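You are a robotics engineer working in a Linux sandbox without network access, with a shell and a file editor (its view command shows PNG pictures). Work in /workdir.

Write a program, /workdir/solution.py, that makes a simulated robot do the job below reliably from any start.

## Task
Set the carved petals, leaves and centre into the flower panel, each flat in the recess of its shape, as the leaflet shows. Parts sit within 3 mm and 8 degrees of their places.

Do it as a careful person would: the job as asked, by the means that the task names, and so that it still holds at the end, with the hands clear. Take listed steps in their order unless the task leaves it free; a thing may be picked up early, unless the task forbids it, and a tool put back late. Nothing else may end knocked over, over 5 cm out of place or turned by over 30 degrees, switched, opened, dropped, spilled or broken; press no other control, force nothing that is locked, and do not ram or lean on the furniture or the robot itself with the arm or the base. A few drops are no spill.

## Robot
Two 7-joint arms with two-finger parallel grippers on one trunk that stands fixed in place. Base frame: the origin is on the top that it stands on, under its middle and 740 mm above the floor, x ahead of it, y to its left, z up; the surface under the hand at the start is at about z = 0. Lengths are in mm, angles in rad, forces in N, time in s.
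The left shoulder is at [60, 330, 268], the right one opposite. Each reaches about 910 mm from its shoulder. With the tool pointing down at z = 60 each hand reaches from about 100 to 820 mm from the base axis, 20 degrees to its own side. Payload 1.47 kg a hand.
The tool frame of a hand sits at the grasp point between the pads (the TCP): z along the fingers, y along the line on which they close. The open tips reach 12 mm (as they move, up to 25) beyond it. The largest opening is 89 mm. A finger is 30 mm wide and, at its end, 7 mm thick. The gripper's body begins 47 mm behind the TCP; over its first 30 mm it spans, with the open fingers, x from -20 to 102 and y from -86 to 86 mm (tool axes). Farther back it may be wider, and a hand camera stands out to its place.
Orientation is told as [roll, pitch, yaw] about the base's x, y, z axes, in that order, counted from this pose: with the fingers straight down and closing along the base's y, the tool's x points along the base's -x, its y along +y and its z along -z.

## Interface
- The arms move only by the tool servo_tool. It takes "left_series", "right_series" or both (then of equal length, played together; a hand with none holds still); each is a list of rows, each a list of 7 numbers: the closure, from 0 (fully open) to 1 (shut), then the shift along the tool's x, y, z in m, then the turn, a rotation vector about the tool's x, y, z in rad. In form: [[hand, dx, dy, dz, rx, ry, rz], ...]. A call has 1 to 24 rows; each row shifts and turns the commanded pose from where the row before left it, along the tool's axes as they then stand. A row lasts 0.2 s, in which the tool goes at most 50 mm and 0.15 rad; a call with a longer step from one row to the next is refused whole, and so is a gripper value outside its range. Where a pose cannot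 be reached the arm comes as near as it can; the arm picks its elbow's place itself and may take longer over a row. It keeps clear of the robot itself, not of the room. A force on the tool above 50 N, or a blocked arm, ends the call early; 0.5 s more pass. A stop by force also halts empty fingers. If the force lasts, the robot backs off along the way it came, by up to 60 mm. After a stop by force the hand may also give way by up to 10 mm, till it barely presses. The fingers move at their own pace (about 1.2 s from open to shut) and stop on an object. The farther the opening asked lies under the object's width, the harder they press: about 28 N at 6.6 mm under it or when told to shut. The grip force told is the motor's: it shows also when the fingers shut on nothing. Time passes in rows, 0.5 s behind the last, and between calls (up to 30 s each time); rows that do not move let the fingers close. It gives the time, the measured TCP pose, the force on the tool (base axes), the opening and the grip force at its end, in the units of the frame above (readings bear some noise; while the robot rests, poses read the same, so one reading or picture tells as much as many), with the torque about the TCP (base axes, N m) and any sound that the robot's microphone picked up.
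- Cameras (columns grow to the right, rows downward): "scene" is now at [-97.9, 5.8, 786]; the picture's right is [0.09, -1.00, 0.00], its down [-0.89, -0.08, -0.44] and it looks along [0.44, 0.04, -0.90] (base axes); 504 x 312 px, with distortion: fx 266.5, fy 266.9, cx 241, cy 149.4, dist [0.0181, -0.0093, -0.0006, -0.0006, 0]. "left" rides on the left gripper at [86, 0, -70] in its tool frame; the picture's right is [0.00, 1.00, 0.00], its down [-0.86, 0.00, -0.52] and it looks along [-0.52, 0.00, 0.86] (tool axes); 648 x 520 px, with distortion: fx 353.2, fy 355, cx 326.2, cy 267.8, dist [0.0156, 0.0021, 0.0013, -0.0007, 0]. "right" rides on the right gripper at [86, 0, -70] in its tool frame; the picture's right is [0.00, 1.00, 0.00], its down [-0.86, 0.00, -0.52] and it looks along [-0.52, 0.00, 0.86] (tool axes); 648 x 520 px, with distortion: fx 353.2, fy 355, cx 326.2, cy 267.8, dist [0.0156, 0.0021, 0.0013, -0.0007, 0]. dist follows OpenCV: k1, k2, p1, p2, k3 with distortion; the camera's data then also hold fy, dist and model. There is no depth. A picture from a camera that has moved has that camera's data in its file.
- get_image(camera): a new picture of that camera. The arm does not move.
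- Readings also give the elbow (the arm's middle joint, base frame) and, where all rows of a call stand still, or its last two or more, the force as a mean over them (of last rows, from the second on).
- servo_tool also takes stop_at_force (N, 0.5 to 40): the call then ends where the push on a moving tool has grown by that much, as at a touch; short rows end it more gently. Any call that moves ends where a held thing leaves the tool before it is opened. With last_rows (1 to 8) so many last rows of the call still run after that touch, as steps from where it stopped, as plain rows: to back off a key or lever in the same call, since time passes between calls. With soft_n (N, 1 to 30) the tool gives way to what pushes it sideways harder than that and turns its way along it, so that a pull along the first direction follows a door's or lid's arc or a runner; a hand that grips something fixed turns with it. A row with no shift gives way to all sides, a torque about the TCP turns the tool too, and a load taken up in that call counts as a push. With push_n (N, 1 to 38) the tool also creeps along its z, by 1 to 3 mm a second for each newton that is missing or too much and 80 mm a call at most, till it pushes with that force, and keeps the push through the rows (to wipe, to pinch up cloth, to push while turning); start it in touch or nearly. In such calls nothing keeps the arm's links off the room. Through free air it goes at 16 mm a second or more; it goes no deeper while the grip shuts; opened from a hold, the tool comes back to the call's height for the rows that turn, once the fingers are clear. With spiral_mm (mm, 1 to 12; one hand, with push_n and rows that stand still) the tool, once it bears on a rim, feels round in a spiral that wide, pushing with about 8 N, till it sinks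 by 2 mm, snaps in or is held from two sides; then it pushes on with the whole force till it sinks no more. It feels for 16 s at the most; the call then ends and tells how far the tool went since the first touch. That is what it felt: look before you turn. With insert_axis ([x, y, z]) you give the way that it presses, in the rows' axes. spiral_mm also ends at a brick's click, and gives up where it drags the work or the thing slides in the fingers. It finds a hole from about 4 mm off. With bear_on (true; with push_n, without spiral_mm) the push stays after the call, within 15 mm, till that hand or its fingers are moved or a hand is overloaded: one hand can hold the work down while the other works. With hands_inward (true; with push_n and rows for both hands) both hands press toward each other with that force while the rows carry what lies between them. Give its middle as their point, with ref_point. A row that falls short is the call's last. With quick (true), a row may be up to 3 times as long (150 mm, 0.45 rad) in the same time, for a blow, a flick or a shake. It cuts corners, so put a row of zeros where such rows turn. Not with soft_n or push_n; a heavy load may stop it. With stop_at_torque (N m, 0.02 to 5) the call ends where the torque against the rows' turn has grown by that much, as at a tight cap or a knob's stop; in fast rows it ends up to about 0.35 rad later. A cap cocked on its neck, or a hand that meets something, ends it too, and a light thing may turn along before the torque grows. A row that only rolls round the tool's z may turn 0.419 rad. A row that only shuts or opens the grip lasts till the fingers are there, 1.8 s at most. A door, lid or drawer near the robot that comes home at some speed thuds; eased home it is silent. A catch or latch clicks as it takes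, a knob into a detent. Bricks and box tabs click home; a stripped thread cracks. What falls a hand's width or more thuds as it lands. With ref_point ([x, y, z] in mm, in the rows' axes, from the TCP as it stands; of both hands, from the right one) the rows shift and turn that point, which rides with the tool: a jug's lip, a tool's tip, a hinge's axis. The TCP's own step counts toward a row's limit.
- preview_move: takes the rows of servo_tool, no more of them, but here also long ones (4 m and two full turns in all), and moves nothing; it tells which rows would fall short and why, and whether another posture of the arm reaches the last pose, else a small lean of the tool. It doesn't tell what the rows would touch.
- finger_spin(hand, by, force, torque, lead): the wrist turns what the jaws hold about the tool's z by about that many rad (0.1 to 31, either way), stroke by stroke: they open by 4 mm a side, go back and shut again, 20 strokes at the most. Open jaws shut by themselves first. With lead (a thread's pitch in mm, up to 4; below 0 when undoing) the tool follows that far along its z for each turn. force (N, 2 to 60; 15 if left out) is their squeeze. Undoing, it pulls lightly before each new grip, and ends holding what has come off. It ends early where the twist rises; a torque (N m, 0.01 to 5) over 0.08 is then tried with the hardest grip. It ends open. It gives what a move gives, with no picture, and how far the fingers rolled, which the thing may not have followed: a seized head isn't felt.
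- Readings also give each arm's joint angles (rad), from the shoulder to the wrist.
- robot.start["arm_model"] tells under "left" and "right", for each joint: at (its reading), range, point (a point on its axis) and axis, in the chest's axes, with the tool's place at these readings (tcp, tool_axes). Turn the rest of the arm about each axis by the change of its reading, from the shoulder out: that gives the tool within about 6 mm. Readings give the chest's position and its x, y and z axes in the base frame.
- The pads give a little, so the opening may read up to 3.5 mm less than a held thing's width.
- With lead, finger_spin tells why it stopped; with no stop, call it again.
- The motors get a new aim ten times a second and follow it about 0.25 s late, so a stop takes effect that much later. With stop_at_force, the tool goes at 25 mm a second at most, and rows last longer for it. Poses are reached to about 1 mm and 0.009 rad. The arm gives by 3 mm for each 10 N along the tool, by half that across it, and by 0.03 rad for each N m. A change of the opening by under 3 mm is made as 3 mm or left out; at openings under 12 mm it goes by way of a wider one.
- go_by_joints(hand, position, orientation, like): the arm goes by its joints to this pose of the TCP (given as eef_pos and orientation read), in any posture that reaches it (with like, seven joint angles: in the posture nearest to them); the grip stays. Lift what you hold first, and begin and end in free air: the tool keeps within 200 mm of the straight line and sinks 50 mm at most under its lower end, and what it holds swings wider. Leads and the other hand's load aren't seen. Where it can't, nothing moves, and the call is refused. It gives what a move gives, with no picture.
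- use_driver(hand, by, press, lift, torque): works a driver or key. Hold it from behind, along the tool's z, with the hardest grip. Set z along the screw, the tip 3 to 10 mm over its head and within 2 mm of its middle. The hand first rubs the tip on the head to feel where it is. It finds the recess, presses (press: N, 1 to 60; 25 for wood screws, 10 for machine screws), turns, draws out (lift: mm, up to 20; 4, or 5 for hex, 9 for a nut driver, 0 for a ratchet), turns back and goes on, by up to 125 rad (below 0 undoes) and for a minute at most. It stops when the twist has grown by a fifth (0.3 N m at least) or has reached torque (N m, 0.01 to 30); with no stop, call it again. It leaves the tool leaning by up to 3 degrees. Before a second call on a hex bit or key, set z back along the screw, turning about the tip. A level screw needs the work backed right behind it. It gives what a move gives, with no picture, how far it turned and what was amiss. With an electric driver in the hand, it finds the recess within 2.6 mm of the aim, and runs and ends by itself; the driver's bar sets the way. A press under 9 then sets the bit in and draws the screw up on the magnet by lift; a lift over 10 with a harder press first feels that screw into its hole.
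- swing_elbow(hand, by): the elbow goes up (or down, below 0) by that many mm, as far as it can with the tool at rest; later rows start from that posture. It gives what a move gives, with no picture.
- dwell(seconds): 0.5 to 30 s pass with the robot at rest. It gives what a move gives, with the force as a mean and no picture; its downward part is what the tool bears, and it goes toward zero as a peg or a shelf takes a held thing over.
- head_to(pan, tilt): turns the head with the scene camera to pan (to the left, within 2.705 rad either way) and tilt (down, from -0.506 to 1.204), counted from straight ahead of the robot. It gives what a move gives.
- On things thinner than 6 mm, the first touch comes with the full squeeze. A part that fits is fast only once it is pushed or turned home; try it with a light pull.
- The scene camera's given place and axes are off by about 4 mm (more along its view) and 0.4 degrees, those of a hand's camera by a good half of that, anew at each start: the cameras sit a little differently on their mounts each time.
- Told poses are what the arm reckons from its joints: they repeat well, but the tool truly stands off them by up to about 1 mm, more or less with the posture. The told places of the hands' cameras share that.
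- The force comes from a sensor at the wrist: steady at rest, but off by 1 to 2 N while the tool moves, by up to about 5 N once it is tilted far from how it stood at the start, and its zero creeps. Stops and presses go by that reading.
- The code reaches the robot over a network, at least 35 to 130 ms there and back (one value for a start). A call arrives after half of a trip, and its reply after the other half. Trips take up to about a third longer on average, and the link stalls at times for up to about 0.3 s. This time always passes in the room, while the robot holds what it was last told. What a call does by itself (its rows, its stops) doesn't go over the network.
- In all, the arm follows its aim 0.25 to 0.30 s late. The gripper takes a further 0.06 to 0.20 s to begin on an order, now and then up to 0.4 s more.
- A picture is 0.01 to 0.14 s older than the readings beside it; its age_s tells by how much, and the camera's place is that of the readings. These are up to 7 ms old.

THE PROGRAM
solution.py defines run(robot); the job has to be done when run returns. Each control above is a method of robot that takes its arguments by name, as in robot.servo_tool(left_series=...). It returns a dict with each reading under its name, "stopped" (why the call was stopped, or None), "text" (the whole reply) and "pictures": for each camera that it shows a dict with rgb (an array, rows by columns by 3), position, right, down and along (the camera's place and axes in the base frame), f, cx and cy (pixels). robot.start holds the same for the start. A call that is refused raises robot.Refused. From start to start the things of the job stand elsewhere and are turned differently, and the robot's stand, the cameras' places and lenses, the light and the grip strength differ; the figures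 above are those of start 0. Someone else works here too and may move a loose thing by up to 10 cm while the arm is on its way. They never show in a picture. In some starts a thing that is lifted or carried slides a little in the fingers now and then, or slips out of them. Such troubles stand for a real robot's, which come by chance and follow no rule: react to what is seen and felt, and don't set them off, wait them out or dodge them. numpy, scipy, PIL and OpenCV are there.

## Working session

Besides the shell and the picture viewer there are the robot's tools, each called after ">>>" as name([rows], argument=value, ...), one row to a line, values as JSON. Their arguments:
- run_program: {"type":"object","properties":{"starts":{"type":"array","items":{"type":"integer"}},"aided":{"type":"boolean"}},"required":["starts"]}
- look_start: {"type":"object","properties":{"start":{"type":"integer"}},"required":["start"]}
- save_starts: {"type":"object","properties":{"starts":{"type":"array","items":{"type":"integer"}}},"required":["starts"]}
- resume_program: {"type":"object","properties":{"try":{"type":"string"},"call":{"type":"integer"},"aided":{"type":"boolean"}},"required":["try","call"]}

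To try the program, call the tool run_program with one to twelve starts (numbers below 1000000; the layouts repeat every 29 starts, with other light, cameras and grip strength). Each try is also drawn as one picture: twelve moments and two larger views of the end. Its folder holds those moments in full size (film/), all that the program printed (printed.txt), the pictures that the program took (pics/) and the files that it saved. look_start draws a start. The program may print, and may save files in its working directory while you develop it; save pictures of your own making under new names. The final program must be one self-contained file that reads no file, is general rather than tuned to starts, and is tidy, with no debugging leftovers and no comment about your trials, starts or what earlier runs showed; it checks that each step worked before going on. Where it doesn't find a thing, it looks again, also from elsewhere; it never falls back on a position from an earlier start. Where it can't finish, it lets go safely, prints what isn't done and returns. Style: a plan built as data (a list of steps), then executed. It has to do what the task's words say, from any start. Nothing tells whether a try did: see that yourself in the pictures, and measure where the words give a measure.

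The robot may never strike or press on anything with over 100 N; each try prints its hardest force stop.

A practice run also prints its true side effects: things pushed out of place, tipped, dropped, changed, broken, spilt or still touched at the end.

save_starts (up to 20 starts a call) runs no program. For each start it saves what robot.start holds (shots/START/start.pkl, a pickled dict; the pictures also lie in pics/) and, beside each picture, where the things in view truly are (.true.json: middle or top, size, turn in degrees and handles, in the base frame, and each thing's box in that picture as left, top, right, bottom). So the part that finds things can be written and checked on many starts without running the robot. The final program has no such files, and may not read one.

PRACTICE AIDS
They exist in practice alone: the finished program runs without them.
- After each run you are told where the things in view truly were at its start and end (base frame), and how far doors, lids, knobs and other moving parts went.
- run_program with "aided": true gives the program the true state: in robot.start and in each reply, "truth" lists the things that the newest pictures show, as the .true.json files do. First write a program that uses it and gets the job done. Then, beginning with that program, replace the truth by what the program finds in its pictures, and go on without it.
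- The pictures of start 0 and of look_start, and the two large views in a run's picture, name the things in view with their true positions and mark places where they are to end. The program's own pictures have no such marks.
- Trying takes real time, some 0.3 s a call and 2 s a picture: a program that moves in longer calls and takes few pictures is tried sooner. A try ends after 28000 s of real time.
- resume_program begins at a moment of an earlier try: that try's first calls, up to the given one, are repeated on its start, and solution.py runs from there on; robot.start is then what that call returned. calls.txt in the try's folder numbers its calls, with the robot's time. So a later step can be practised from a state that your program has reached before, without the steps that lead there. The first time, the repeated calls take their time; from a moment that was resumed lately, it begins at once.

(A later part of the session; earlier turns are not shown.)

```bash
cd /workdir && cat src/f_plan.py src/g_job.py
```

```text
# ---------------------------------------------------------------- choosing grips and ways

HOVER, LIFT, CARRY = 65.0, 30.0, 42.0
WIDE, NARROW = 18.0, 7.0
BULGES = (0, 60, -60, 130, -130, 210, -210)
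# In degrees; above 0 the camera rises, below 0 it sinks toward the table.
LEANS = (0, 10, -10, 20, -20, 30, -28, -35, 43, 55)
NO_LOAD = np.zeros((0, 3))

# Grips as arrays: the tool's pose in the part's frame, the part's width between the pads, and a cost.
Grips = namedtuple("Grips", "poses widths costs")
# The opening is that with which the hand comes; without a recess, the target is a place on the table.
Move = namedtuple("Move", "arm part grip width opening target recess")


@dataclass(eq=False)
class Part:
    shape: Shape
    pose: np.ndarray
    failures: int = 0


def solid_of(shape, pose):
    return Solid(pose, shape.points * [1, 1, 1 + 1 / shape.height])


def backed(poses, distance):
    """Tool poses drawn back along the fingers."""
    return poses @ shift(z=-distance)


def raised(poses, height):
    return shift(z=height) @ poses


def some(grips, chosen):
    return Grips(*(column[chosen] for column in grips))


def grips_for(shape, heights, most_skew):
    """Grips on a part's wall, the cheapest first.

    They differ in the closing direction, the lean about it, the place along the fingers' ends and
    the height. The skew is the angle between the closing direction and the line through both contacts.
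    """
    leans, alongs, levels = box(np.radians(LEANS), (0, 5, -5, 9, -9, 13, -13), heights).T
    leans, alongs, levels = (column[abs(alongs + 5 * np.sign(leans)) <= 10] for column in (leans, alongs, levels))
    found = []
    for closing in np.arange(24) * np.pi / 12:
        outline = shape.outline @ turn(2, closing)[:2, :2]
        near, far = (outline[side * outline[:, 1] > (side * outline[:, 1]).max() - 0.15].mean(0) for side in (1, -1))
        width, skew = np.ptp(outline[:, 1]), abs(np.arctan((near[0] - far[0]) / (near[1] - far[1])))
        if skew > most_skew or width > FULL_OPENING - WIDE:
            continue
        middle = (near[0] + far[0]) / 2, (outline[:, 1].max() + outline[:, 1].min()) / 2
        poses = turn(2, closing) @ shift(*middle, levels) @ turn(1, leans) @ DOWN @ shift(-alongs, 0, -fingertip(width))
        costs = (3 * skew + 1.5 * abs(leans) + (alongs / 12) ** 2 * np.cos(2 * leans) + 0.25 * (levels - heights[0])
                 + 0.06 * (width - np.ptp(shape.outline[:, 1])))
        found.append((poses, np.full(len(costs), width), costs))
    grips = Grips(*map(np.concatenate, zip(*found)))
    return some(grips, np.argsort(grips.costs, kind="stable"))


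def cheapest_first(grips, options_with):
    """The moves from options_with(grips), a list of costs and moves; dearer grips are weighed only when needed."""
    waiting, first, count = [], 0, 60
    while first < len(grips.costs):
        waiting = sorted(waiting + options_with(some(grips, slice(first, first + count))), key=lambda option: option[0])
        first, count = first + count, 2 * count
        while waiting and (first >= len(grips.costs) or waiting[0][0] < grips.costs[first] + 1.2):
            yield waiting.pop(0)[1]


GRIP_HEIGHTS = {ROUND: (8.5, 11.0), LONG: (8.0, 9.5), SHORT: (8.0, 9.5), LEAF: (8.0, 9.5), CENTRE: (23.0,)}


class Planner:
    """Knows where everything is, and finds grips and ways that keep clear of it."""

    def __init__(self, arms):
        self.arms = arms
        self.panel = self.room = None
        self.loose, self.seated, self.remembered = [], set(), {}
        self.exact = {shape: grips_for(shape, GRIP_HEIGHTS[shape], 0.25) for shape in SHAPES}
        self.rough = {shape: grips_for(shape, shape.shoulder - np.array([8.0, 5.0]), 0.75) for shape in SHAPES}

    def seat(self, recess):
        return self.panel @ RECESSES[recess].pose

    def vacant(self, shape):
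        return [i for i, recess in enumerate(RECESSES) if recess.shape is shape and i not in self.seated]

    def missing(self, shape):
        """Whether fewer loose parts of this kind are known than are still needed."""
        return len(self.vacant(shape)) > sum(part.shape is shape for part in self.loose)

    def standing(self, without=None):
        """Shapes and poses of all parts, loose or set."""
        return ([(part.shape, part.pose) for part in self.loose if part is not without]
                + [(RECESSES[i].shape, self.seat(i)) for i in self.seated])

    def panel_solids(self):
        return [Solid(self.panel, hull) for hull in panel_hulls(np.eye(4))]

    def solids(self, without=None):
        return self.panel_solids() + [solid_of(*part) for part in self.standing(without)]

    def posts(self, arm):
        other = next(other for other in self.arms if other is not arm)
        return [MAST, *base_posts(arm.shoulder), *base_posts(other.shoulder), (*other.shoulder[:2], 70.0, 700.0)]

    def clearance(self, arm, poses, openings, solids, load=NO_LOAD, most_twist=MOST_TWIST):
        """The room to spare round the arm at each pose; far below 0 where the pose is out of easy reach.

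        The load is a held part's points in the tool's frame.
        """
        easy, twist, wrist, elbow = arm.posture(poses)
        easy &= abs(twist) < most_twist
        spare = np.full(len(poses), -99.0)
        if easy.any():
            openings = np.broadcast_to(openings, len(poses))[easy, None, None]
            hand = HAND + openings / 2 * WITH_PAD + fingertip(openings) * WITH_TIP
            forearm = wrist[easy, None] + (elbow - wrist)[easy, None] * np.linspace(0, 1, 6)[:, None]
            points = np.concatenate([apply(poses[easy], hand), apply(poses, load)[easy], forearm], 1)
            radii = np.r_[HAND_RADII, np.zeros(load.shape[-2]), np.full(6, 62.0)]
            spare[easy] = self.room.spare(points, radii, self.posts(arm), solids).min(1)
        return spare

    def standing_cost(self, arm, poses, widths, spread, solids, away=raised):
        """What it costs to come to each pose and to work the fingers there; infinite where it cannot be."""
        spare = np.full(len(poses), 30.0)
        for distance, extra in ((0, spread), (0, 0), (12, spread), (LIFT, spread), (HOVER, spread)):
            left = np.flatnonzero(spare > 0)
            if len(left):
                spare[left] = np.minimum(spare[left], self.clearance(
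                    arm, away(poses[left], distance), widths[left] + extra, solids))
        twist = arm.posture(poses)[1]
        return np.where(spare > 0, 1.2 / (1 + np.maximum(spare, 0)) + (twist / EASY_TWIST) ** 4, np.inf)

    def pick_costs(self, arm, part, grips):
        """For each grip, the cost of taking the part with it and the opening to come with."""
        solids, poses = self.solids(part), part.pose @ grips.poses
        costs = self.standing_cost(arm, poses, grips.widths, WIDE, solids, backed)
        tight = ~np.isfinite(costs)
        costs[tight] = 1 + self.standing_cost(arm, poses[tight], grips.widths[tight], NARROW, solids, backed)
        for distance in (12, LIFT):
            left = np.flatnonzero(np.isfinite(costs))
            loads = apply(np.linalg.inv(grips.poses[left]), part.shape.points[::3])
            blocked = self.clearance(arm, backed(poses[left], distance), grips.widths[left], solids, loads) <= 0
            costs[left[blocked]] = np.inf
        return costs + grips.costs + 2 * part.failures, grips.widths + np.where(tight, NARROW, WIDE)

    def seating_costs(self, arm, target, grips, seated):
        """For each grip, the cost of setting a part into the target pose beside these seated parts."""
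        key = (arm, target.tobytes(), grips.poses.tobytes(), frozenset(seated))
        if key not in self.remembered:
            solids = self.panel_solids() + [solid_of(RECESSES[i].shape, self.seat(i)) for i in seated]
            self.remembered[key] = self.standing_cost(arm, target @ grips.poses, grips.widths, NARROW, solids)
        return self.remembered[key]

    @cached_property
    def keystone(self):
        """The recess that closes the ring of round petals.

        Only a corner of a leaning finger fits between two neighbours, so it is the one where that is easiest.
        """
        grips = self.exact[ROUND]
        grips = some(grips, tilt_of(grips.poses @ DOWN) > 0.7)
        return min(range(8), key=lambda i: min(
            (self.seating_costs(arm, self.seat(i), grips, set(range(8)) - {i}) + grips.costs).min() for arm in self.arms))

    def targets(self, shape):
        """The recesses to be filled next and the part's poses in them; the ring of round petals grows at its ends."""
        vacant = self.vacant(shape)
        if shape is ROUND and len(vacant) > 1:
            vacant = [i for i in vacant if i != self.keystone]
            vacant = [i for i in vacant if {(i + 1) % 8, (i - 1) % 8} & self.seated] or vacant
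        return [(i, self.seat(i) @ turn(2, k * np.pi / 2)) for i in vacant for k in range(4 if shape is CENTRE else 1)]

    def direct_moves(self, parts):
        """Moves that take one of the parts (all of one kind) straight to a recess, the cheapest first."""
        targets = self.targets(parts[0].shape)

        def options_with(grips):
            options = []
            for arm in self.arms:
                places = np.array([self.seating_costs(arm, seat, grips, self.seated) for _, seat in targets])
                usable = np.isfinite(places).any(0)
                fitting, places = some(grips, usable), places[:, usable]
                for part in parts if usable.any() else []:
                    costs, openings = self.pick_costs(arm, part, fitting)
                    totals = costs + places + np.linalg.norm(arm.pose[:3, 3] - part.pose[:3, 3]) / 600
                    for t, g in zip(*np.unravel_index(np.argsort(totals, axis=None)[:4], totals.shape)):
                        options.append((totals[t, g], Move(arm, part, fitting.poses[g], fitting.widths[g],
                                                           openings[g], targets[t][1], targets[t][0])))
            return [option for option in options if np.isfinite(option[0])]

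        return cheapest_first(self.exact[parts[0].shape], options_with)

    def free_spots(self, part):
        """Places on the table with ample room for a part, the nearest to the panel first."""
        spots = apply(self.panel, box(np.arange(-180, 181, 15), np.arange(-420, 421, 15), (10,)))
        solids, ring = self.solids(part), at_height(disc_outline(2)[::2], 0)
        room = np.zeros(len(spots))
        for radius in (0, 20, 35, 50, 60):
            clear = self.room.spare(spots[:, None] + radius * ring, 7, self.posts(self.arms[0]), solids).min(1) > 0
            room = np.where(clear & (room >= radius - 20), radius + 1, room)
        reach = np.min([np.linalg.norm(spots - arm.shoulder, axis=1) for arm in self.arms], 0)
        costs = np.linalg.norm(spots - self.panel[:3, 3], axis=1) - 6 * room + 2 * np.maximum(400 - reach, 0)
        chosen = []
        for spot in spots[[i for i in np.argsort(costs) if room[i] > 35]]:
            if all(np.linalg.norm(spot - other) > 60 for other in chosen):
                chosen.append(spot)
        return [shift(x, y) for x, y, _ in chosen[:8]]

    def leads_on(self, part, pose):
        """Whether the part could go straight to a recess if it stood in that pose."""
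        former, part.pose = part.pose, pose
        onward = next(self.direct_moves([part]), None)
        part.pose = former
        return onward is not None

    def staging_moves(self, parts):
        """Moves that put one of the parts down elsewhere, from where it can go straight to a recess."""

        def options_with(grips):
            options = []
            for part, arm in product(parts, self.arms):
                costs, openings = self.pick_costs(arm, part, grips)
                options += [(costs[g], Move(arm, part, grips.poses[g], grips.widths[g], openings[g], None, None))
                            for g in np.argsort(costs)[:3] if np.isfinite(costs[g])]
            return options

        for move in islice(cheapest_first(self.rough[parts[0].shape], options_with), 8):
            for spot in self.free_spots(move.part):
                targets = spot @ turn(2, np.arange(12) * np.pi / 6)
                costs = self.standing_cost(move.arm, targets @ move.grip, np.full(12, move.width), WIDE,
                                           self.solids(move.part))
                for target in targets[np.argsort(costs)[:np.isfinite(costs).sum()]]:
                    if self.leads_on(move.part, target):
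                        yield move._replace(target=target)
                        break

    def route(self, arm, start, end, opening, solids, load=NO_LOAD):
        """Legs from one pose to another that keep clear of everything, if need be by way of the table's middle."""
        legs = self.way(arm, start, end, opening, solids, load)
        for height, twist in product((150, 300), (0, -1.5, 1.5)):
            place = self.panel[:3, 3] + [-30, 0, height]
            hub = upright(*place, arm.yaw_for(place, twist)) @ DOWN
            if not legs and self.clearance(arm, hub[None], opening, solids, load) > 10:
                onward = self.way(arm, hub, end, opening, solids, load)
                inward = onward and self.way(arm, start, hub, opening, solids, load)
                legs = inward and inward + onward
        return legs

    def way(self, arm, start, end, opening, solids, load):
        """Legs up, across and down that keep clear of everything, as low as can be; None if there are none."""

        def spare_at(poses):
            return self.clearance(arm, poses, opening, solids, load, MOST_TWIST + 0.1)

        def is_free(poses):
            # Near its ends, a way may have as little room as they have.
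            from_ends = np.linalg.norm(poses[:, None, :3, 3] - ends[:, :3, 3], axis=2)
            needed = np.clip((spare_at_ends - 1 + 0.15 * from_ends).min(1), -10, 10)
            return (spare_at(poses) > needed).all() and (abs(np.diff(arm.posture(poses)[1])) < 1).all()

        ends = np.array([start, end])
        spare_at_ends = spare_at(ends)
        bulges = [bulge for bulge in BULGES if abs(bulge) <= gap(start, end)]
        stances = (False, True) if tilt_of(ends @ DOWN).max() > 0.3 else (False,)
        for level in np.unique(np.minimum(ends[:, 2, 3].min() + [0, 15, 30, 45, 65, 100, 180, 280], 420)):
            a, b = (raised(pose, max(0, level - pose[2, 3])) for pose in ends)
            up, down = line(start, a), line(b, end)
            if not (is_free(up) and is_free(down)):
                continue
            for haste, erect, bulge in product((0, 1, -1), stances, bulges):
                across = arm.sweep(a, b, bulge, haste, erect)
                if is_free(across[::4]) and is_free(across):
                    return [leg for leg in (up, across, down) if leg is across or abs(leg[0] - leg[-1]).max() > 1e-3]
        return None


# ---------------------------------------------------------------- the job

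SAFE_HEIGHT = 330.0
# For the left arm (the right one mirrors them): the camera's place, and the last joint's angle.
SURVEY = [((215, 110, 435), 1.7), ((570, 130, 435), 0.0), ((570, 460, 435), 0.0), ((230, 530, 435), -1.7)]
SECOND_SURVEY = [((300, 20, 435), 1.2), ((620, 250, 435), 0.0), ((420, 620, 435), -0.8), ((120, 560, 435), -1.9)]
PARKED = ((410, 570, SAFE_HEIGHT + 50), 0.0)
SURE = 0.74
HELD = np.array([2.0, 2.0, 0.7, 0.002, 0.002, 0.08])
SLID = np.array([5.0, 5.0, 5.0, 0.2, 0.2, 0.2])
SEATED_WITHIN = 2.6


class Job:
    def __init__(self, robot):
        self.arms = [Arm(robot, "left"), Arm(robot, "right")]
        self.world = Planner(self.arms)
        self.parked = set()
        self.views, self.known = [], []

    # ---- getting about

    @staticmethod
    def station(arm, place, twist):
        """A place and yaw given for the left arm, for this arm."""
        sign = np.sign(arm.shoulder[1])
        place = np.array(place) * [1, sign, 1]
        return place, arm.yaw_for(place, sign * twist)

    @staticmethod
    def fly(arm, pose):
        """Moves to a pose, both ends being above everything."""
        ways = [arm.sweep(arm.pose, pose, bulge) for bulge in BULGES]
        arm.follow([min(ways, key=lambda way: np.sum(~arm.posture(way)[0]))])

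    def travel(self, arm, pose, opening, then=()):
        """Takes an empty hand to a pose, if there is a way and the arm could go on along the further legs."""
        legs = self.world.route(arm, arm.pose, pose, max(opening, arm.opening), self.world.solids())
        if not legs:
            return False
        for other in self.arms:
            if other is not arm:
                self.park(other)
        if not arm.would_reach([*legs, *then]):
            return False
        self.parked.discard(arm)
        arm.asked = opening
        arm.follow(legs)
        return True

    def park(self, arm):
        if arm in self.parked:
            return
        place, yaw = self.station(arm, *PARKED)
        pose = upright(*place, yaw) @ DOWN
        legs = self.world.room and self.world.route(arm, arm.pose, pose, arm.opening, self.world.solids())
        if legs:
            arm.follow(legs)
        else:
            arm.go(shift(z=max(0, SAFE_HEIGHT - arm.pose[2, 3])) @ arm.pose, 45)
            self.fly(arm, pose)
        if abs(arm.joints[2]) > 0.2:
            arm.straighten()
        self.parked.add(arm)

    def look_at(self, arm, point, distance, twist=0.0, slant=0.1):
        """A picture of a point from about that side; None if the arm finds no place for it."""
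        for farther, aside in product((0, 60, 120), (0, 0.4, -0.4, 0.8, -0.8)):
            yaw = arm.yaw_for(point, twist + aside)
            back = turn(2, yaw)[:3, :3] @ [-np.sin(slant), 0, np.cos(slant)]
            pose = arm.looking(point + (distance + farther) * back, yaw, slant)
            if (self.world.clearance(arm, pose[None], FULL_OPENING, self.world.solids()) > 5
                    and self.travel(arm, pose, FULL_OPENING)):
                return arm.look()
        return None

    # ---- looking

    def raise_hands(self):
        for arm in self.arms:
            arm.asked = FULL_OPENING
            arm.go(shift(z=max(0, SAFE_HEIGHT - arm.pose[2, 3])) @ arm.pose, 45)
        for arm in sorted(self.arms, key=lambda arm: -abs(arm.pose[1, 3])):
            arm.go(arm.pose @ turn(2, np.clip(arm.twist, -1.5, 1.5) - arm.twist), 45)
            self.park(arm)

    def overview(self, stations):
        """Pictures of the whole table from above."""
        views = []
        self.clear_hands()
        for arm in self.arms:
            self.parked.discard(arm)
            arm.asked = FULL_OPENING
            for eye, twist in stations:
                self.fly(arm, arm.looking(*self.station(arm, eye, twist)))
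                views.append(arm.look())
            measure_cast(views[-len(stations):])
            self.park(arm)
        return views

    def hidden_in(self, view):
        """The pixels that the fingers, the panel and the parts in it cover."""
        world = self.world
        seated = [apply(world.seat(i), RECESSES[i].shape.points) for i in world.seated]
        return view.fingers(6) | view.covered(panel_hulls(world.panel) + seated, 1)

    def map_room(self):
        """Takes whatever the survey shows, other than the panel and the parts, for obstacles."""
        world = self.world
        self.known += [apply(pose, shape.points) for shape, pose in world.standing()]
        posts = [MAST] + [post for arm in self.arms for post in base_posts(arm.shoulder)]
        world.room = Room(self.views, panel_hulls(world.panel) + self.known, posts)

    def take_stock(self, views):
        """Finds the loose parts in pictures of the whole table."""
        world = self.world
        sightings = [seen for view in views for seen in sight_parts(view, self.hidden_in(view))]
        world.loose = []
        for seen in sorted(sightings, key=lambda seen: -seen.score):
            if world.missing(seen.shape) and seen.score > SURE and all(gap(seen.pose, p.pose) > 20 for p in world.loose):
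                world.loose.append(Part(seen.shape, seen.pose))
        self.map_room()

    def survey(self):
        """Finds the panel, the parts and the obstacles, and where the cameras truly sit."""
        world = self.world
        self.views = self.overview(SURVEY)
        rough = locate_panel(self.views)
        if rough is None:
            raise Trouble("the flower panel is not to be seen")
        above = [view for view in self.views if gap(view.pose, rough) < 330]
        world.panel, _ = fit_panel(above, rough)
        self.take_stock(self.views)
        middle = world.panel[:3, 3] + PANEL_TOP * UP
        close = [self.look_at(arm, middle, distance, twist, slant) for arm in self.arms[::-1]
                 for distance, twist, slant in ((200, -1.8, 0.5), (220, 0.0, 0.0), (200, 1.8, 0.5))]
        close = [view for view in close if view]
        world.panel, agreement = fit_panel(above + close, world.panel)
        if agreement < 0.55:
            raise Trouble("the panel's recesses are not as expected")
        self.views += close
        self.take_stock(self.views)

    def note(self, view):
        """Brings the loose parts up to date with a picture; gives those that it shows."""
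        world, hidden = self.world, self.hidden_in(view)
        sightings = [seen for seen in sight_parts(view, hidden) if seen.score > SURE]
        bare = ground_pixels(view, []) & ~hidden
        shown = []
        for part in list(world.loose):
            near = [seen for seen in sightings if seen.shape is part.shape and gap(seen.pose, part.pose) < 15]
            pixels = view.project(apply(part.pose, 0.6 * part.shape.points + 0.4 * part.shape.middle))
            if near:
                shown.append(part)
                if np.linalg.norm(view.eye - part.pose[:3, 3]) < 300 or gap(near[0].pose, part.pose) > 5:
                    part.pose = max(near, key=lambda seen: seen.score).pose
            elif view.pick(bare, pixels, False).mean() > 0.5:
                world.loose.remove(part)
        for seen in sorted(sightings, key=lambda seen: -seen.score):
            close_by = np.linalg.norm(view.eye - seen.pose[:3, 3]) < 520
            if close_by and world.vacant(seen.shape) and all(gap(seen.pose, part.pose) > 20 for part in world.loose):
                world.loose.append(Part(seen.shape, seen.pose))
                shown.append(world.loose[-1])
        return shown

    def search_near(self, arm, shape, point):
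        """Looks round a point for a part that has gone astray."""
        for distance, twist, slant in ((260, 0.0, 0.1), (200, 1.7, 0.5), (200, -1.7, 0.5)):
            view = self.look_at(arm, point, distance, twist, slant)
            if view:
                self.note(view)

    # ---- handling one part

    def approach(self, shape):
        """Chooses a move for a part of this kind and takes the hand above that part."""
        world = self.world
        for arm in self.arms:
            if arm.askew:
                self.park(arm)
        if not any(part.shape is shape for part in world.loose):
            self.take_stock(self.overview(SECOND_SURVEY))
        parts = [part for part in world.loose if part.shape is shape]
        if not parts:
            raise Trouble(f"no loose {shape.name} is to be seen")
        for move in chain(islice(world.direct_moves(parts), 12), world.staging_moves(parts)):
            grasp = move.part.pose @ move.grip
            hover, lifted = backed(grasp, HOVER), backed(grasp, LIFT)
            carry = self.carry_route(move, lifted, np.linalg.inv(move.grip), move.target)
            if carry and self.travel(move.arm, hover, move.opening, [
                    line(hover, grasp), line(grasp, lifted), *carry, line(carry[-1][-1], move.target @ move.grip)]):
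                return move
        raise Trouble(f"no {shape.name} can be reached")

    def next_move(self, shape):
        """A move for a part of this kind, with the hand above the part and the part seen to be there."""
        for _ in range(6):
            move = self.approach(shape)
            part, planned = move.part, move.part.pose
            if part not in self.note(move.arm.look()):
                part.failures += 1
                continue
            moved = np.linalg.norm(apply(part.pose, shape.points) - apply(planned, shape.points), axis=1).max()
            grip = Grips(move.grip[None], np.array([move.width]), np.zeros(1))
            cost, opening = self.world.pick_costs(move.arm, part, grip)
            if moved < 1.5 or (moved < 8 and np.isfinite(cost[0]) and opening[0] >= move.opening):
                return move
        raise Trouble(f"no {shape.name} stays where it was seen")

    def carry_route(self, move, start, held, target):
        end = shift(z=CARRY - target[2, 3]) @ target @ np.linalg.inv(held)
        load = apply(held, move.part.shape.points[::3])
        return self.world.route(move.arm, start, end, move.width, self.world.solids(move.part), load)

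    def carry(self, move, held, target):
        legs = self.carry_route(move, move.arm.pose, held, target)
        if not legs:
            raise Trouble(f"there is no way to carry the {move.part.shape.name}")
        move.arm.follow(legs, 30)

    def grasp(self, move):
        """Closes the fingers on the part; gives its pose in the tool's frame."""
        arm, part = move.arm, move.part
        pose = part.pose @ move.grip
        arm.go(backed(pose, 24))
        if arm.feel(backed(pose, 24), pose, 6):
            raise Trouble(f"the fingers met something beside a {part.shape.name}")
        arm.set_opening(move.width - 12)
        if not move.width - 4 < arm.opening < move.width + 3:
            raise Trouble(f"the fingers did not close on the {part.shape.name}")
        held = np.linalg.inv(arm.pose) @ part.pose
        held[1, 3] = np.linalg.inv(move.grip)[1, 3]
        return held

    def check_hold(self, move, held):
        """The held part's pose in the tool's frame, as the hand's camera shows it."""
        view, shape = move.arm.look(), move.part.shape
        fit = fit_part([view], shape, view.tool @ held, HELD, (6, 4, 3, 2, 2))
        return np.linalg.inv(view.tool) @ raised(fit.pose, (view.tool @ held)[2, 3] - fit.pose[2, 3])

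    def insert(self, move, held):
        """Lowers the held part into its recess, feeling for it if need be; tells whether it went in."""
        arm = move.arm
        seat = move.target @ np.linalg.inv(held)
        arm.go(raised(seat, 20))
        arm.feel(raised(seat, 20), raised(seat, -3), 3)
        for options in ({}, {"spiral_mm": 3}):
            if arm.pose[2, 3] - seat[2, 3] > SEATED_WITHIN:
                arm.push_down(6, **options)
        return arm.pose[2, 3] - seat[2, 3] < SEATED_WITHIN

    def put_down(self, move, held, target):
        """Stands the held part on the table."""
        arm, pose = move.arm, target @ np.linalg.inv(held)
        self.carry(move, held, target)
        arm.go(raised(pose, 14))
        arm.feel(raised(pose, 14), raised(pose, -4), 3)
        move.part.pose = target

    def deliver(self, move, held):
        """Takes the grasped part to its target, or else back to where it was."""
        arm, part = move.arm, move.part
        arm.go(backed(arm.pose, LIFT))
        held = self.check_hold(move, held)
        if move.recess is None:
            self.put_down(move, held, move.target)
            return
        self.carry(move, held, move.target)
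        for _ in range(2):
            self.check_hold(move, held)
            if self.insert(move, held):
                self.world.loose.remove(part)
                self.world.seated.add(move.recess)
                return
            arm.lift(CARRY - PANEL_TOP)
        part.failures += 1
        self.put_down(move, held, part.pose)

    def carry_out(self, move):
        arm, part = move.arm, move.part
        try:
            held = self.grasp(move)
        except Trouble:
            part.failures += 1
            arm.set_opening(move.opening)
            arm.go(backed(arm.pose, HOVER))
            return
        try:
            self.deliver(move, held)
        except Dropped:
            self.world.loose.remove(part)
            self.search_near(arm, part.shape, (arm.pose @ held)[:3, 3] * [1, 1, 0])
            return
        arm.set_opening(move.width + NARROW)
        arm.lift(CARRY)
        arm.look()

    def set_part(self, shape):
        """Sets one part of this kind."""
        wanted = len(self.world.vacant(shape)) - 1
        for _ in range(6):
            self.carry_out(self.next_move(shape))
            if len(self.world.vacant(shape)) <= wanted:
                return
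        raise Trouble(f"a {shape.name} would not go into its recess")

    def clear_hands(self):
        for arm in self.arms:
            self.park(arm)


# The leaflet's order.
PLAN = ([(Job.raise_hands,), (Job.survey,)]
        + [(Job.set_part, recess.shape) for recess in RECESSES]
        + [(Job.clear_hands,)])


def run(robot):
    job = Job(robot)
    for step, *arguments in PLAN:
        try:
            step(job, *arguments)
        except Trouble as trouble:
            print("Not done:", trouble)
            return
```

```bash
cd /workdir && cat dev/build.py dev/rec.py dev/hooks.py dev/S.py dev/sm.py dev/ed.py dev/x.py; ls dev; ls | head -50
```

```text
import glob,sys
def source(): return ''.join(open(f).read() for f in sorted(glob.glob('/workdir/src/[a-y]_*.py')))
def recorded(): return source()+open('/workdir/dev/rec.py').read().replace('#HOOKS',open('/workdir/dev/hooks.py').read())
if __name__=='__main__':
    open('/workdir/solution.py','w').write(source() if 'final' in sys.argv else recorded())


# ======== dev recorder
import pickle as _pk, time as _t, traceback as _tb, os as _os
np.set_printoptions(precision=2,suppress=True,linewidth=220)
_LOG=[None];_CALLS=[]
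def _log(*a): print(*a,file=_LOG[0],flush=True)
def _p(T): return '(%.1f %.1f %.1f y%.1f t%.1f)'%(*T[:3,3],np.degrees(yaw_of(T)),np.degrees(tilt_of(T)))
def _d(d): return '[%.1f %.1f %.1f | %.1f %.1f %.1f]'%(*d[:3],*np.degrees(d[3:]))
class _Rec:
    def __init__(s,robot): s.r=robot;s.Refused=robot.Refused;s.start=robot.start;s.n=0;s.truth=None;s.f=open('calls.pkl','wb');s.dump('start',{},robot.start)
    def dump(s,name,k,r):
        r=dict(r)
        if r.get('pictures'): r['pictures']={c:dict(p,rgb=cv2.imencode('.png',p['rgb'])[1]) for c,p in r['pictures'].items() if c!='scene'}
        _pk.dump((name,k,r),s.f);s.f.flush()
    def __getattr__(s,name):
        def f(**k):
            s.n+=1
            try: r=getattr(s.r,name)(**k)
            except Exception as e: _log('  #%d REFUSED'%s.n,name,e);raise
            s.dump(name,k,r)
            if name=='get_image': s.truth=r.get('truth')
            elif name=='preview_move':
                if 'short' in r['text']: _log('  #%d PREVIEW'%s.n,r['text'][:230].replace('\n',' '))
            else:
                extra=[l for l in r['text'].split('\n') if ':' not in l[:28] and 'joints allow' not in l and not l.startswith('stopped')]
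                st=r['stopped'] or ''
                if 'as much as was asked' in st or 'it sank' in st: st=''
                if st or extra: _log('  #%d t%.0f'%(s.n,r['clock']),st[:200],extra)
            return r
        return f
def _wrap(cls,name,after):
    f=getattr(cls,name)
    def g(*a,**k):
        t=_t.time()
        try: r=f(*a,**k)
        except Trouble as e: _log('  #%d TROUBLE in'%_R[0].n,name,e);raise
        after(r,_t.time()-t,*a,**k);return r
    setattr(cls,name,g)
_R=[None];_NM={'round petal':'round petal','long petal':'long petal','short petal':'short petal','leaf':'carved leaf','centre':'flower centre'}
def _tr(shape,pose):
    L=[t for t in _R[0].truth or [] if t['name']==_NM[shape.name]]
    if not L: return ''
    c=apply(pose,shape.middle)[0];t=min(L,key=lambda t:np.linalg.norm(c-t['centre']))
    return 'truth-est %s yaw %.1f tilt %s'%((t['centre']-c).round(1),np.degrees(wrap(np.radians(t['yaw'])-yaw_of(pose))),t['tilt'])
#HOOKS
_run=run
def run(robot):
    _LOG[0]=open('log.txt','w');_R[0]=_Rec(robot)
    try: _run(_R[0])
    except Exception: _log(_tb.format_exc()[-900:]);print('CRASH',_tb.format_exc()[-200:])
def _a(r,dt,job):
    w=job.world;_log('survey %.0fs panel'%dt,_p(w.panel),[sum(p.shape is s for p in w.loose) for s in SHAPES],[_d(difference(a.camera.told_mount,a.camera.mount)) for a in job.arms],'t',job.arms[0].reading['clock']);_note(kind='survey',panel=w.panel,loose=[(p.shape.name,p.pose) for p in w.loose],filled=np.packbits(w.room.filled))
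_wrap(Job,'survey',_a)
def _a(m,dt,job,shape):
    a=m.arm;y,l=split_turn(m.part.pose@m.grip);j=a.reading[a.side+'_joint angles']
    _log('#%d t%.0f MOVE %s %s %s -> %s w%.1f o%.0f lean %s twist %.2f/%.2f j3 %.2f (%.0fs)'%(_R[0].n,a.reading['clock'],a.side,shape.name,_p(m.part.pose),m.recess if m.recess is not None else _p(m.target),m.width,m.opening,np.degrees(l[:2]).round(),a.posture(a.pose[None])[1][0],a.twist,j[2],dt),_tr(shape,m.part.pose))
_wrap(Job,'next_move',_a)
def _a(h,dt,job,m,held):
    T=m.arm.pose;_log('   hold',_d(difference(T@held,T@h)),'w',m.arm.opening,_tr(m.part.shape,T@h))
_wrap(Job,'check_hold',_a)
def _a(r,dt,job,m,held):
    a=m.arm;_note(kind='in',ok=r,tool=a.pose,held=held,target=m.target,shape=m.part.shape.name,side=a.side,recess=m.recess);_log('   in' if r else '   NOT IN','t%.0f'%a.reading['clock'],_d(difference(m.target,a.pose@held)),'SPIRAL' if 'sank' in (a.reading['stopped'] or '') else '')
_wrap(Job,'insert',_a)
def _a(r,dt,job,m): _log('   done',_tr(m.part.shape,m.target));_note(kind='done',shape=m.part.shape.name,target=m.target,recess=m.recess,seated=set(job.world.seated),panel=job.world.panel)
_wrap(Job,'grasp',lambda h,dt,job,m:_note(kind='grasp',held=h,pose=m.part.pose,grip=m.grip,shape=m.part.shape.name));_wrap(Job,'deliver',lambda *a:None);_wrap(Job,'set_part',lambda *a:None)
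_wrap(Job,'search_near',lambda r,dt,job,arm,shape,pt:(_log('   SEARCH',pt,'missing',job.world.missing(shape),[(t['centre'],t['tilt']) for t in _R[0].truth or [] if t['name']==_NM[shape.name] and np.hypot(*(t['centre']-pt)[:2])<120]),_note(kind='search',shape=shape.name,point=pt,seated=set(job.world.seated),panel=job.world.panel)))
_wrap(Job,'carry_out',_a)
_NOTES=[None]
def _note(**k):
    if _NOTES[0] is None: _NOTES[0]=open('notes.pkl','wb')
    _pk.dump(dict(k,n=_R[0].n),_NOTES[0]);_NOTES[0].flush()
_wrap(Arm,'look',lambda v,dt,arm:_note(kind='look',side=arm.side,told=arm.camera.told_mount,mount=arm.camera.mount,cast=arm.camera.cast,opening=arm.opening))
_wrap(Job,'check_hold',lambda h,dt,job,m,held,*a:_note(kind='hold',shape=m.part.shape.name,prior=held,held=h,target=m.target))
PLAN=[(getattr(Job,s[0].__name__),*s[1:]) for s in PLAN]
import sys,pickle,glob,time;sys.path.insert(0,'/workdir/dev')
import build
import os
open(f'/tmp/sol{os.getpid()}.tmp','w').write(build.source());os.replace(f'/tmp/sol{os.getpid()}.tmp','/tmp/sol.py');sys.dont_write_bytecode=True;sys.path.insert(0,'/tmp')
from sol import *
import sol
from cam import save,mont
np.set_printoptions(precision=2,suppress=True,linewidth=200)
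def tool_of(r,h):
    T=shift(*r[h+'_eef_pos']);T[:3,:3]=Rotation.from_euler('xyz',r[h+'_orientation']).as_matrix()@np.diag([-1.,1,-1]);return T
def old_views(files,cams=None):
    cams=cams if cams is not None else {};V=[]
    for f in files:
        d=pickle.load(open(f,'rb'));r=d['reading']
        h=min(('left','right'),key=lambda h:np.linalg.norm(np.array(r[h+'_eef_pos'])-d['position']))
        if h not in cams:
            a=.545;cams[h]=Camera(rigid([[0,1,0],[-np.cos(a),0,-np.sin(a)],[-np.sin(a),0,np.cos(a)]],[86,0,-70]))
        v=View(d,cams[h],r[h+'_gripper_width']);v.d=d;v.h=h;V.append(v)
    return V
def survey(s):
    import data
    V=old_views([f'{data.sdir(s)}/p{i:03d}.pkl' for i in range(1,9)])
    for h in('left','right'): measure_cast([v for v in V if v.h==h])
    return V
def draw(v,items,scale=1,gain=1.):
    im=cv2.resize(np.clip(v.rgb*gain,0,255).astype(np.uint8),None,fx=scale,fy=scale,interpolation=cv2.INTER_CUBIC)
    for shape,pose,*col in items:
        u=(v.project(apply(pose,shape.points))+.5)*scale-.5
        cv2.polylines(im,[cv2.convexHull((u*16).astype(np.int32))],True,col[0] if col else (0,255,255),1,cv2.LINE_AA,4)
    return im
NAME={'round petal':ROUND,'long petal':LONG,'short petal':SHORT,'carved leaf':LEAF,'flower centre':CENTRE}
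def stream(f):
    out=[]
    with open(f,'rb') as h:
        while True:
            try: out.append(pickle.load(h))
            except (EOFError,pickle.UnpicklingError): return out
def rdir(x): return sorted(glob.glob(f'/workdir/runs/{x}'))[-1]
def calls_of(d): return stream(d+'/calls.pkl')
def unpack(r):
    r=dict(r)
    if r.get('pictures'): r['pictures']={c:dict(p,rgb=cv2.imdecode(p['rgb'],1)) for c,p in r['pictures'].items()}
    return r
class Run:
    def __init__(s,x):
        s.dir=rdir(x);s.calls=calls_of(s.dir);s.notes=stream(s.dir+'/notes.pkl');s.looks={n['n']:n for n in s.notes if n['kind']=='look'}
    def view(s,n,last=True):
        l=s.looks[n];m=[x for x in s.looks.values() if x['side']==l['side']][-1] if last else l
        c=Camera(l['told']);c.mount,c.cast=m['mount'],m['cast'];r=unpack(s.calls[n][2]);v=View(r['pictures'][l['side']],c,l['opening']);v.truth=r.get('truth');return v
class Replay:
    Refused=KeyError
    def __init__(s,d): s.calls=calls_of(d);s.start=unpack(s.calls[0][2]);s.n=0
    def __getattr__(s,name):
        def f(**k):
            s.n+=1
            if s.n>=len(s.calls): raise StopIteration
            assert s.calls[s.n][0]==name,(s.n,name,s.calls[s.n][0]);return unpack(s.calls[s.n][2])
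        return f
SH={s.name:s for s in SHAPES}
def crop(v,items,point,mm=45,size=300,gain=1.):
    u=v.project(point);r=max(int(mm*353/np.linalg.norm(v.eye-point)),8)
    return cv2.resize(cv2.getRectSubPix(draw(v,items,3,gain),(6*r,6*r),tuple(u*3+1)),(size,size),interpolation=cv2.INTER_AREA)
# anomalies of runs: python sm.py 019 [context lines]
import sys,glob,re
for d in sorted(glob.glob(f'/workdir/runs/{sys.argv[1]}*')):
    L=open(d+'/log.txt').read().split('\n');out=[];last=None
    for l in L:
        if 'MOVE' in l: last=l
        t=re.search(r'tilt (\d+)',l);e=re.search(r'truth-est \[([^\]]*)\]',l)
        big=e and max(abs(float(x)) for x in e.group(1).split())>2.6 and 'done' not in l
        if re.search('TROUBLE in (?!set_part|carry_out)|SEARCH|NOT IN|Error|heard|STRAY|SLID|UNSEAT|REFUSED',l) or (t and int(t.group(1))>2) or big or ('survey' in l and '[8, 4, 4, 2, 1]' not in l):
            if last and last is not l: out.append(last[:last.find(' twist')])
            last=None;out.append(l[:200])
    print('==',d[14:],'in',sum(l.startswith('   in') for l in L),'spirals',sum('SPIRAL' in l for l in L),'previews',sum('PREVIEW' in l for l in L),'moves',sum('MOVE' in l for l in L))
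    if out: print('\n'.join(out[:int(sys.argv[2]) if len(sys.argv)>2 else 14]))
def sub(f,a,b):
    f='/workdir/'+f;s=open(f).read();assert s.count(a)==1,(f,a[:50],s.count(a));open(f,'w').write(s.replace(a,b))
def between(f,a,b,new):
    f='/workdir/'+f;s=open(f).read();i=s.index(a);j=s.index(b,i) if b else len(s);open(f,'w').write(s[:i]+new+s[j:])
# python x.py snippet.py : solution.py = source + recorder + snippet (defines _run(robot))
import sys,build
open('/workdir/solution.py','w').write(build.recorded()+'\n'+open(sys.argv[1]).read())
S.py
a1.py
a2.py
a3.py
a4.py
a5.py
a6.py
a7.py
a8.py
b1.py
b10.py
b2.py
b3.py
b4.py
b5.py
b6.py
b7.py
b8.py
b9.py
build.py
c1.py
c2.py
cam.py
colours.pkl
cov.py
cov2.py
data.py
drift.py
drift2.py
e1.py
ed.py
elb.py
exp2.py
hooks.py
ins.py
lib0.py
lib1.py
miss.py
mont.py
o.png
ov.py
p1.py
panels.pkl
psim.py
pv.py
pv2.py
rec.py
replay.py
scenes0.png
scenes1.png
sight.pkl
sm.py
survey_exp.py
t1.py
t2.py
t3.py
tr.py
tr2.py
truth.pkl
x.py
dev
pics
runs
shots
solution.py
src
start0
```

```bash
cd /workdir/dev && cat miss.py b5.py psim.py pv2.py; cat b10.py; ls ../runs | tr '\n' ' '; du -sh ../runs; df -h /workdir | tail -1
```

```text
from S import *
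def missed(run,ims):
    R=Run(run);sv=[n for n in R.notes if n['kind']=='survey'][0];V=[R.view(n) for n in R.looks if n<=sv['n']]
    T={}
    for v in V:
        for t in v.truth or []:
            if t['name'] in NAME: T[tuple(t['centre'])]=t
    for c,t in T.items():
        if any(np.linalg.norm(p[:2,3]-c[:2])<12 for _,p in sv['loose']): continue
        sh=NAME[t['name']];P=upright(*c[:2],0,np.radians(t['yaw']));print(run,t['name'],c)
        for i,v in enumerate(V):
            hid=v.fingers(6)|v.covered(panel_hulls(sv['panel']),1)
            if v.pick(hid,v.project(np.array(c,float)),True): continue
            f=fit_part([v],sh,P,LYING,hidden=[hid]);m=part_masks(v)[sh]&~hid;body=v.covered([apply(f.pose,sh.points)])
            b=[b for b in blobs(m,20) if (b&body).any()];b=max(b,key=lambda b:(b&body).sum()) if b else m&False
            print('  ',i,'agree %.2f seen %.2f'%f[1:],'blob',b.sum(),'iou %.2f'%overlap(v,sh,f.pose,grown(b,1),hid),'dist %.0f'%np.linalg.norm(v.eye-c))
            if len(ims)<12 and f.agreement>.5: ims.append(crop(v,[(sh,f.pose)],np.array(c,float),55,200))
if __name__=='__main__':
    ims=[]
    for r in sys.argv[1:]: missed(r,ims)
    save('o.png',mont(ims,6))
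from S import *
TT=pickle.load(open('truth.pkl','rb'));PP=pickle.load(open('panels.pkl','rb'))
def loaded(s):
    V=survey(s);q,c=PP[s]
    for v,(m,_) in zip(V[:2],c): v.camera.mount=m
    return V,q
if __name__=='__main__':
  allS={}
  for s in range(29):
    V,q=loaded(s);t=time.time();S=[]
    for i,v in enumerate(V): S+=[(x.shape.name,x.pose,x.score,i) for x in sight_parts(v,v.fingers(8)|v.covered(panel_hulls(q),3))]
    allS[s]=S;T=[t for t in TT[s] if t['name'] in NAME]
    used=set();msg=[];n=[]
    for t in T:
        m=[j for j,x in enumerate(S) if x[0]==NAME[t['name']].name and np.hypot(*(x[1][:2,3]-t['centre'][:2]))<10];used|=set(m)
        b=max([S[j][2] for j in m],default=0);n.append(len(m))
        if m and t['name']!='flower centre':
            e=abs(wrap(yaw_of(S[max(m,key=lambda j:S[j][2])][1])-np.radians(t['yaw'])))
            if e>.2: msg.append('YAW %s %s %.2f'%(t['name'][:5],t['centre'][:2],e))
        if b<.78: msg.append('WEAK %s %s %.2f'%(t['name'][:5],t['centre'][:2],b))
    for j,x in enumerate(S):
        if j not in used and x[2]>.6 and not (x[0][:2] in('le','ce') and sum(y[0]==x[0] and gap(y[1],x[1])<10 for y in S)>1): msg.append('+%s(%d,%d)%.2f/%d'%(x[0][:2],*x[1][:2,3],x[2],x[3]))
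    if msg: print(s,len(T),min(n),' '.join(msg)[:400])
  pickle.dump(allS,open('sight.pkl','wb'))
from b7 import *
class Fake:
    def __init__(s,n): s.start=pickle.load(open(f'/workdir/shots/{n}/start.pkl','rb'))
def setup(s):
    job=Job(Fake(s));w=job.world;w.panel,w.room,P=room_of(s);w.loose=[Part(sh,upright(*p[:2,3],0,yaw_of(p))) for sh,p in P]
    for a in job.arms: park(job,a)
    return job
def park(job,a):
    place,yaw=job.station(a,*PARKED);a.pose=upright(*place,yaw)@DOWN
def sim(s,verbose=False):
    job=setup(s);w=job.world;msg=[];worst=0;t0=time.time()
    for k,rec in enumerate(RECESSES):
        for att in range(3):
            t=time.time();parts=[p for p in w.loose if p.shape is rec.shape];ok=False
            for m in chain(islice(w.direct_moves(parts),12),w.staging_moves(parts)) if parts else []:
                a=m.arm;hover=backed(m.part.pose@m.grip,HOVER)
                c=job.carry_route(m,backed(hover,LIFT-HOVER),np.linalg.inv(m.grip),m.target)
                r=c and w.route(a,a.pose,hover,m.opening,w.solids())
                if r: ok=True;break
            worst=max(worst,time.time()-t)
            if not ok: msg.append('FAIL%d %s'%(k,[p.pose[:2,3].round() for p in parts]));w.seated.add(w.targets(rec.shape)[0][0]);break
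            lean=np.degrees(split_turn(hover)[1][1]);rise=max(l[:,2,3].max() for l in c)-c[0][0,2,3]
            if verbose: print(k,a.side,m.part.pose[:2,3],m.recess,'lean %.0f w %.1f o %.0f rise %.0f'%(lean,m.width,m.opening,rise),'%.1fs'%(time.time()-t))
            if m.recess is None: msg.append('st%d(%d,%d)'%(k,*m.part.pose[:2,3]))
            if abs(lean)>30 and k!=7: msg.append('L%d:%d'%(k,lean))
            tw=[abs(a.posture(T[None])[1][0]) for T in(hover,c[-1][-1])]
            if max(tw)>2.45: msg.append('T%d:%.1f/%.1f'%(k,*tw))
            if rise>25: msg.append('^%d:%d'%(k,rise))
            a.pose=c[-1][-1];park(job,[b for b in job.arms if b is not a][0])
            if m.recess is None: m.part.pose=m.target
            else: w.loose.remove(m.part);w.seated.add(m.recess);break
    print(s,'%.0fs/%.0f'%(time.time()-t0,worst),' '.join(msg),flush=True)
if __name__=='__main__':
    for s in sys.argv[1:]:
        if s!='v': sim(int(s),'v' in sys.argv)
from pv import *
from scipy.optimize import minimize
D=rows_of(['/workdir/runs/020_start1'])
CS=np.array(((60,-330),(60,330),(0,0)));rng=np.random.default_rng(0)
keep=[d for i,d in enumerate(D) if i and D[i-1]['n']==d['n'] and np.linalg.norm(d['T'][:2,3]-D[i-1]['T'][:2,3])<32 and (not d['bad'] or np.linalg.norm(d['T'][:2,3]-D[i-1]['T'][:2,3])<10)]
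T=np.array([d['T'] for d in keep]);bad=np.array([d['bad'] for d in keep]);oth=np.array(['other' in d['why'] for d in keep]);col=np.linalg.norm(T[:,None,:2,3]-CS,axis=2).argmin(1)
def fit(Ts,y,c,K):
    def sp(x):
        x=x.reshape(K,4);P=np.r_[x[:,:3],x[:,:3]*[1,-1,1]];R=np.r_[x[:,3],x[:,3]]
        return (np.linalg.norm(apply(Ts,P)[...,:2]-c,axis=2)-R).min(1)
    w=np.where(y,6,1)
    loss=lambda x:(w*np.logaddexp(0,np.where(y,1,-1)*sp(x)/3)).sum()+1e-4*(x.reshape(K,4)[:,:2]**2).sum()
    best=min((minimize(loss,np.c_[rng.uniform(-20,90,K),rng.uniform(0,40,K),rng.uniform(-150,20,K),rng.uniform(60,130,K)].ravel(),method='L-BFGS-B') for _ in range(6)),key=lambda r:r.fun)
    s=sp(best.x);print(K,'loss %.0f'%best.fun,best.x.reshape(K,4).round().tolist(),'bad pct',np.percentile(s[y],[50,90,100]).round(),'ok min',np.percentile(s[~y],[0,1,3]).round())
if __name__=='__main__':
  for k,name in enumerate(('own','other','mast')):
    m=(col==k);print(name,m.sum(),bad[m].sum())
    for K in(1,2,3): fit(T[m],bad[m],CS[k],K)
from S import *
R=Run('000_replay');C=calls_of(rdir('012*'))
for n,k,r in C[-3:]:
    if n=='servo_tool': print(np.array(k['right_series'])[:8,1:]*[1e3,1e3,1e3,1,1,1],r['right_eef_pos'],r['right_gripper_width'],r['right_grasp_force'],r['clock'])
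ims=[]
for n in (74,91,85):
    n=min(R.looks,key=lambda x:abs(x-n));v=R.view(n);c=v.colour(v.rgb);print(n)
    ims+=[draw(v,[])[100:480,100:560],cv2.applyColorMap(np.clip((c.sum(-1)+.2)*500,0,255).astype(np.uint8),cv2.COLORMAP_TURBO)[100:480,100:560,::-1]]
save('o.png',mont(ims[:4],4))
000_replay 002_start1 004_start0 005_start0 006_start0 007_start0 007_start1 007_start2 007_start3 008_start10 008_start11 008_start12 008_start13 008_start14 008_start15 008_start4 008_start5 008_start6 008_start7 008_start8 008_start9 009_start16 009_start17 009_start18 009_start19 009_start20 009_start21 009_start22 009_start23 009_start24 009_start25 009_start26 009_start27 010_start28 011_start0 012_start0 013_start0 013_start1 013_start3 014_start1 015_start1 016_start1 017_start1 018_start0 018_start1 018_start2 018_start3 019_start4 019_start5 019_start6 019_start7 019_start8 019_start9 020_start1 1.6G	../runs
/dev/vda        252G  3.6G   78G   5% /
```

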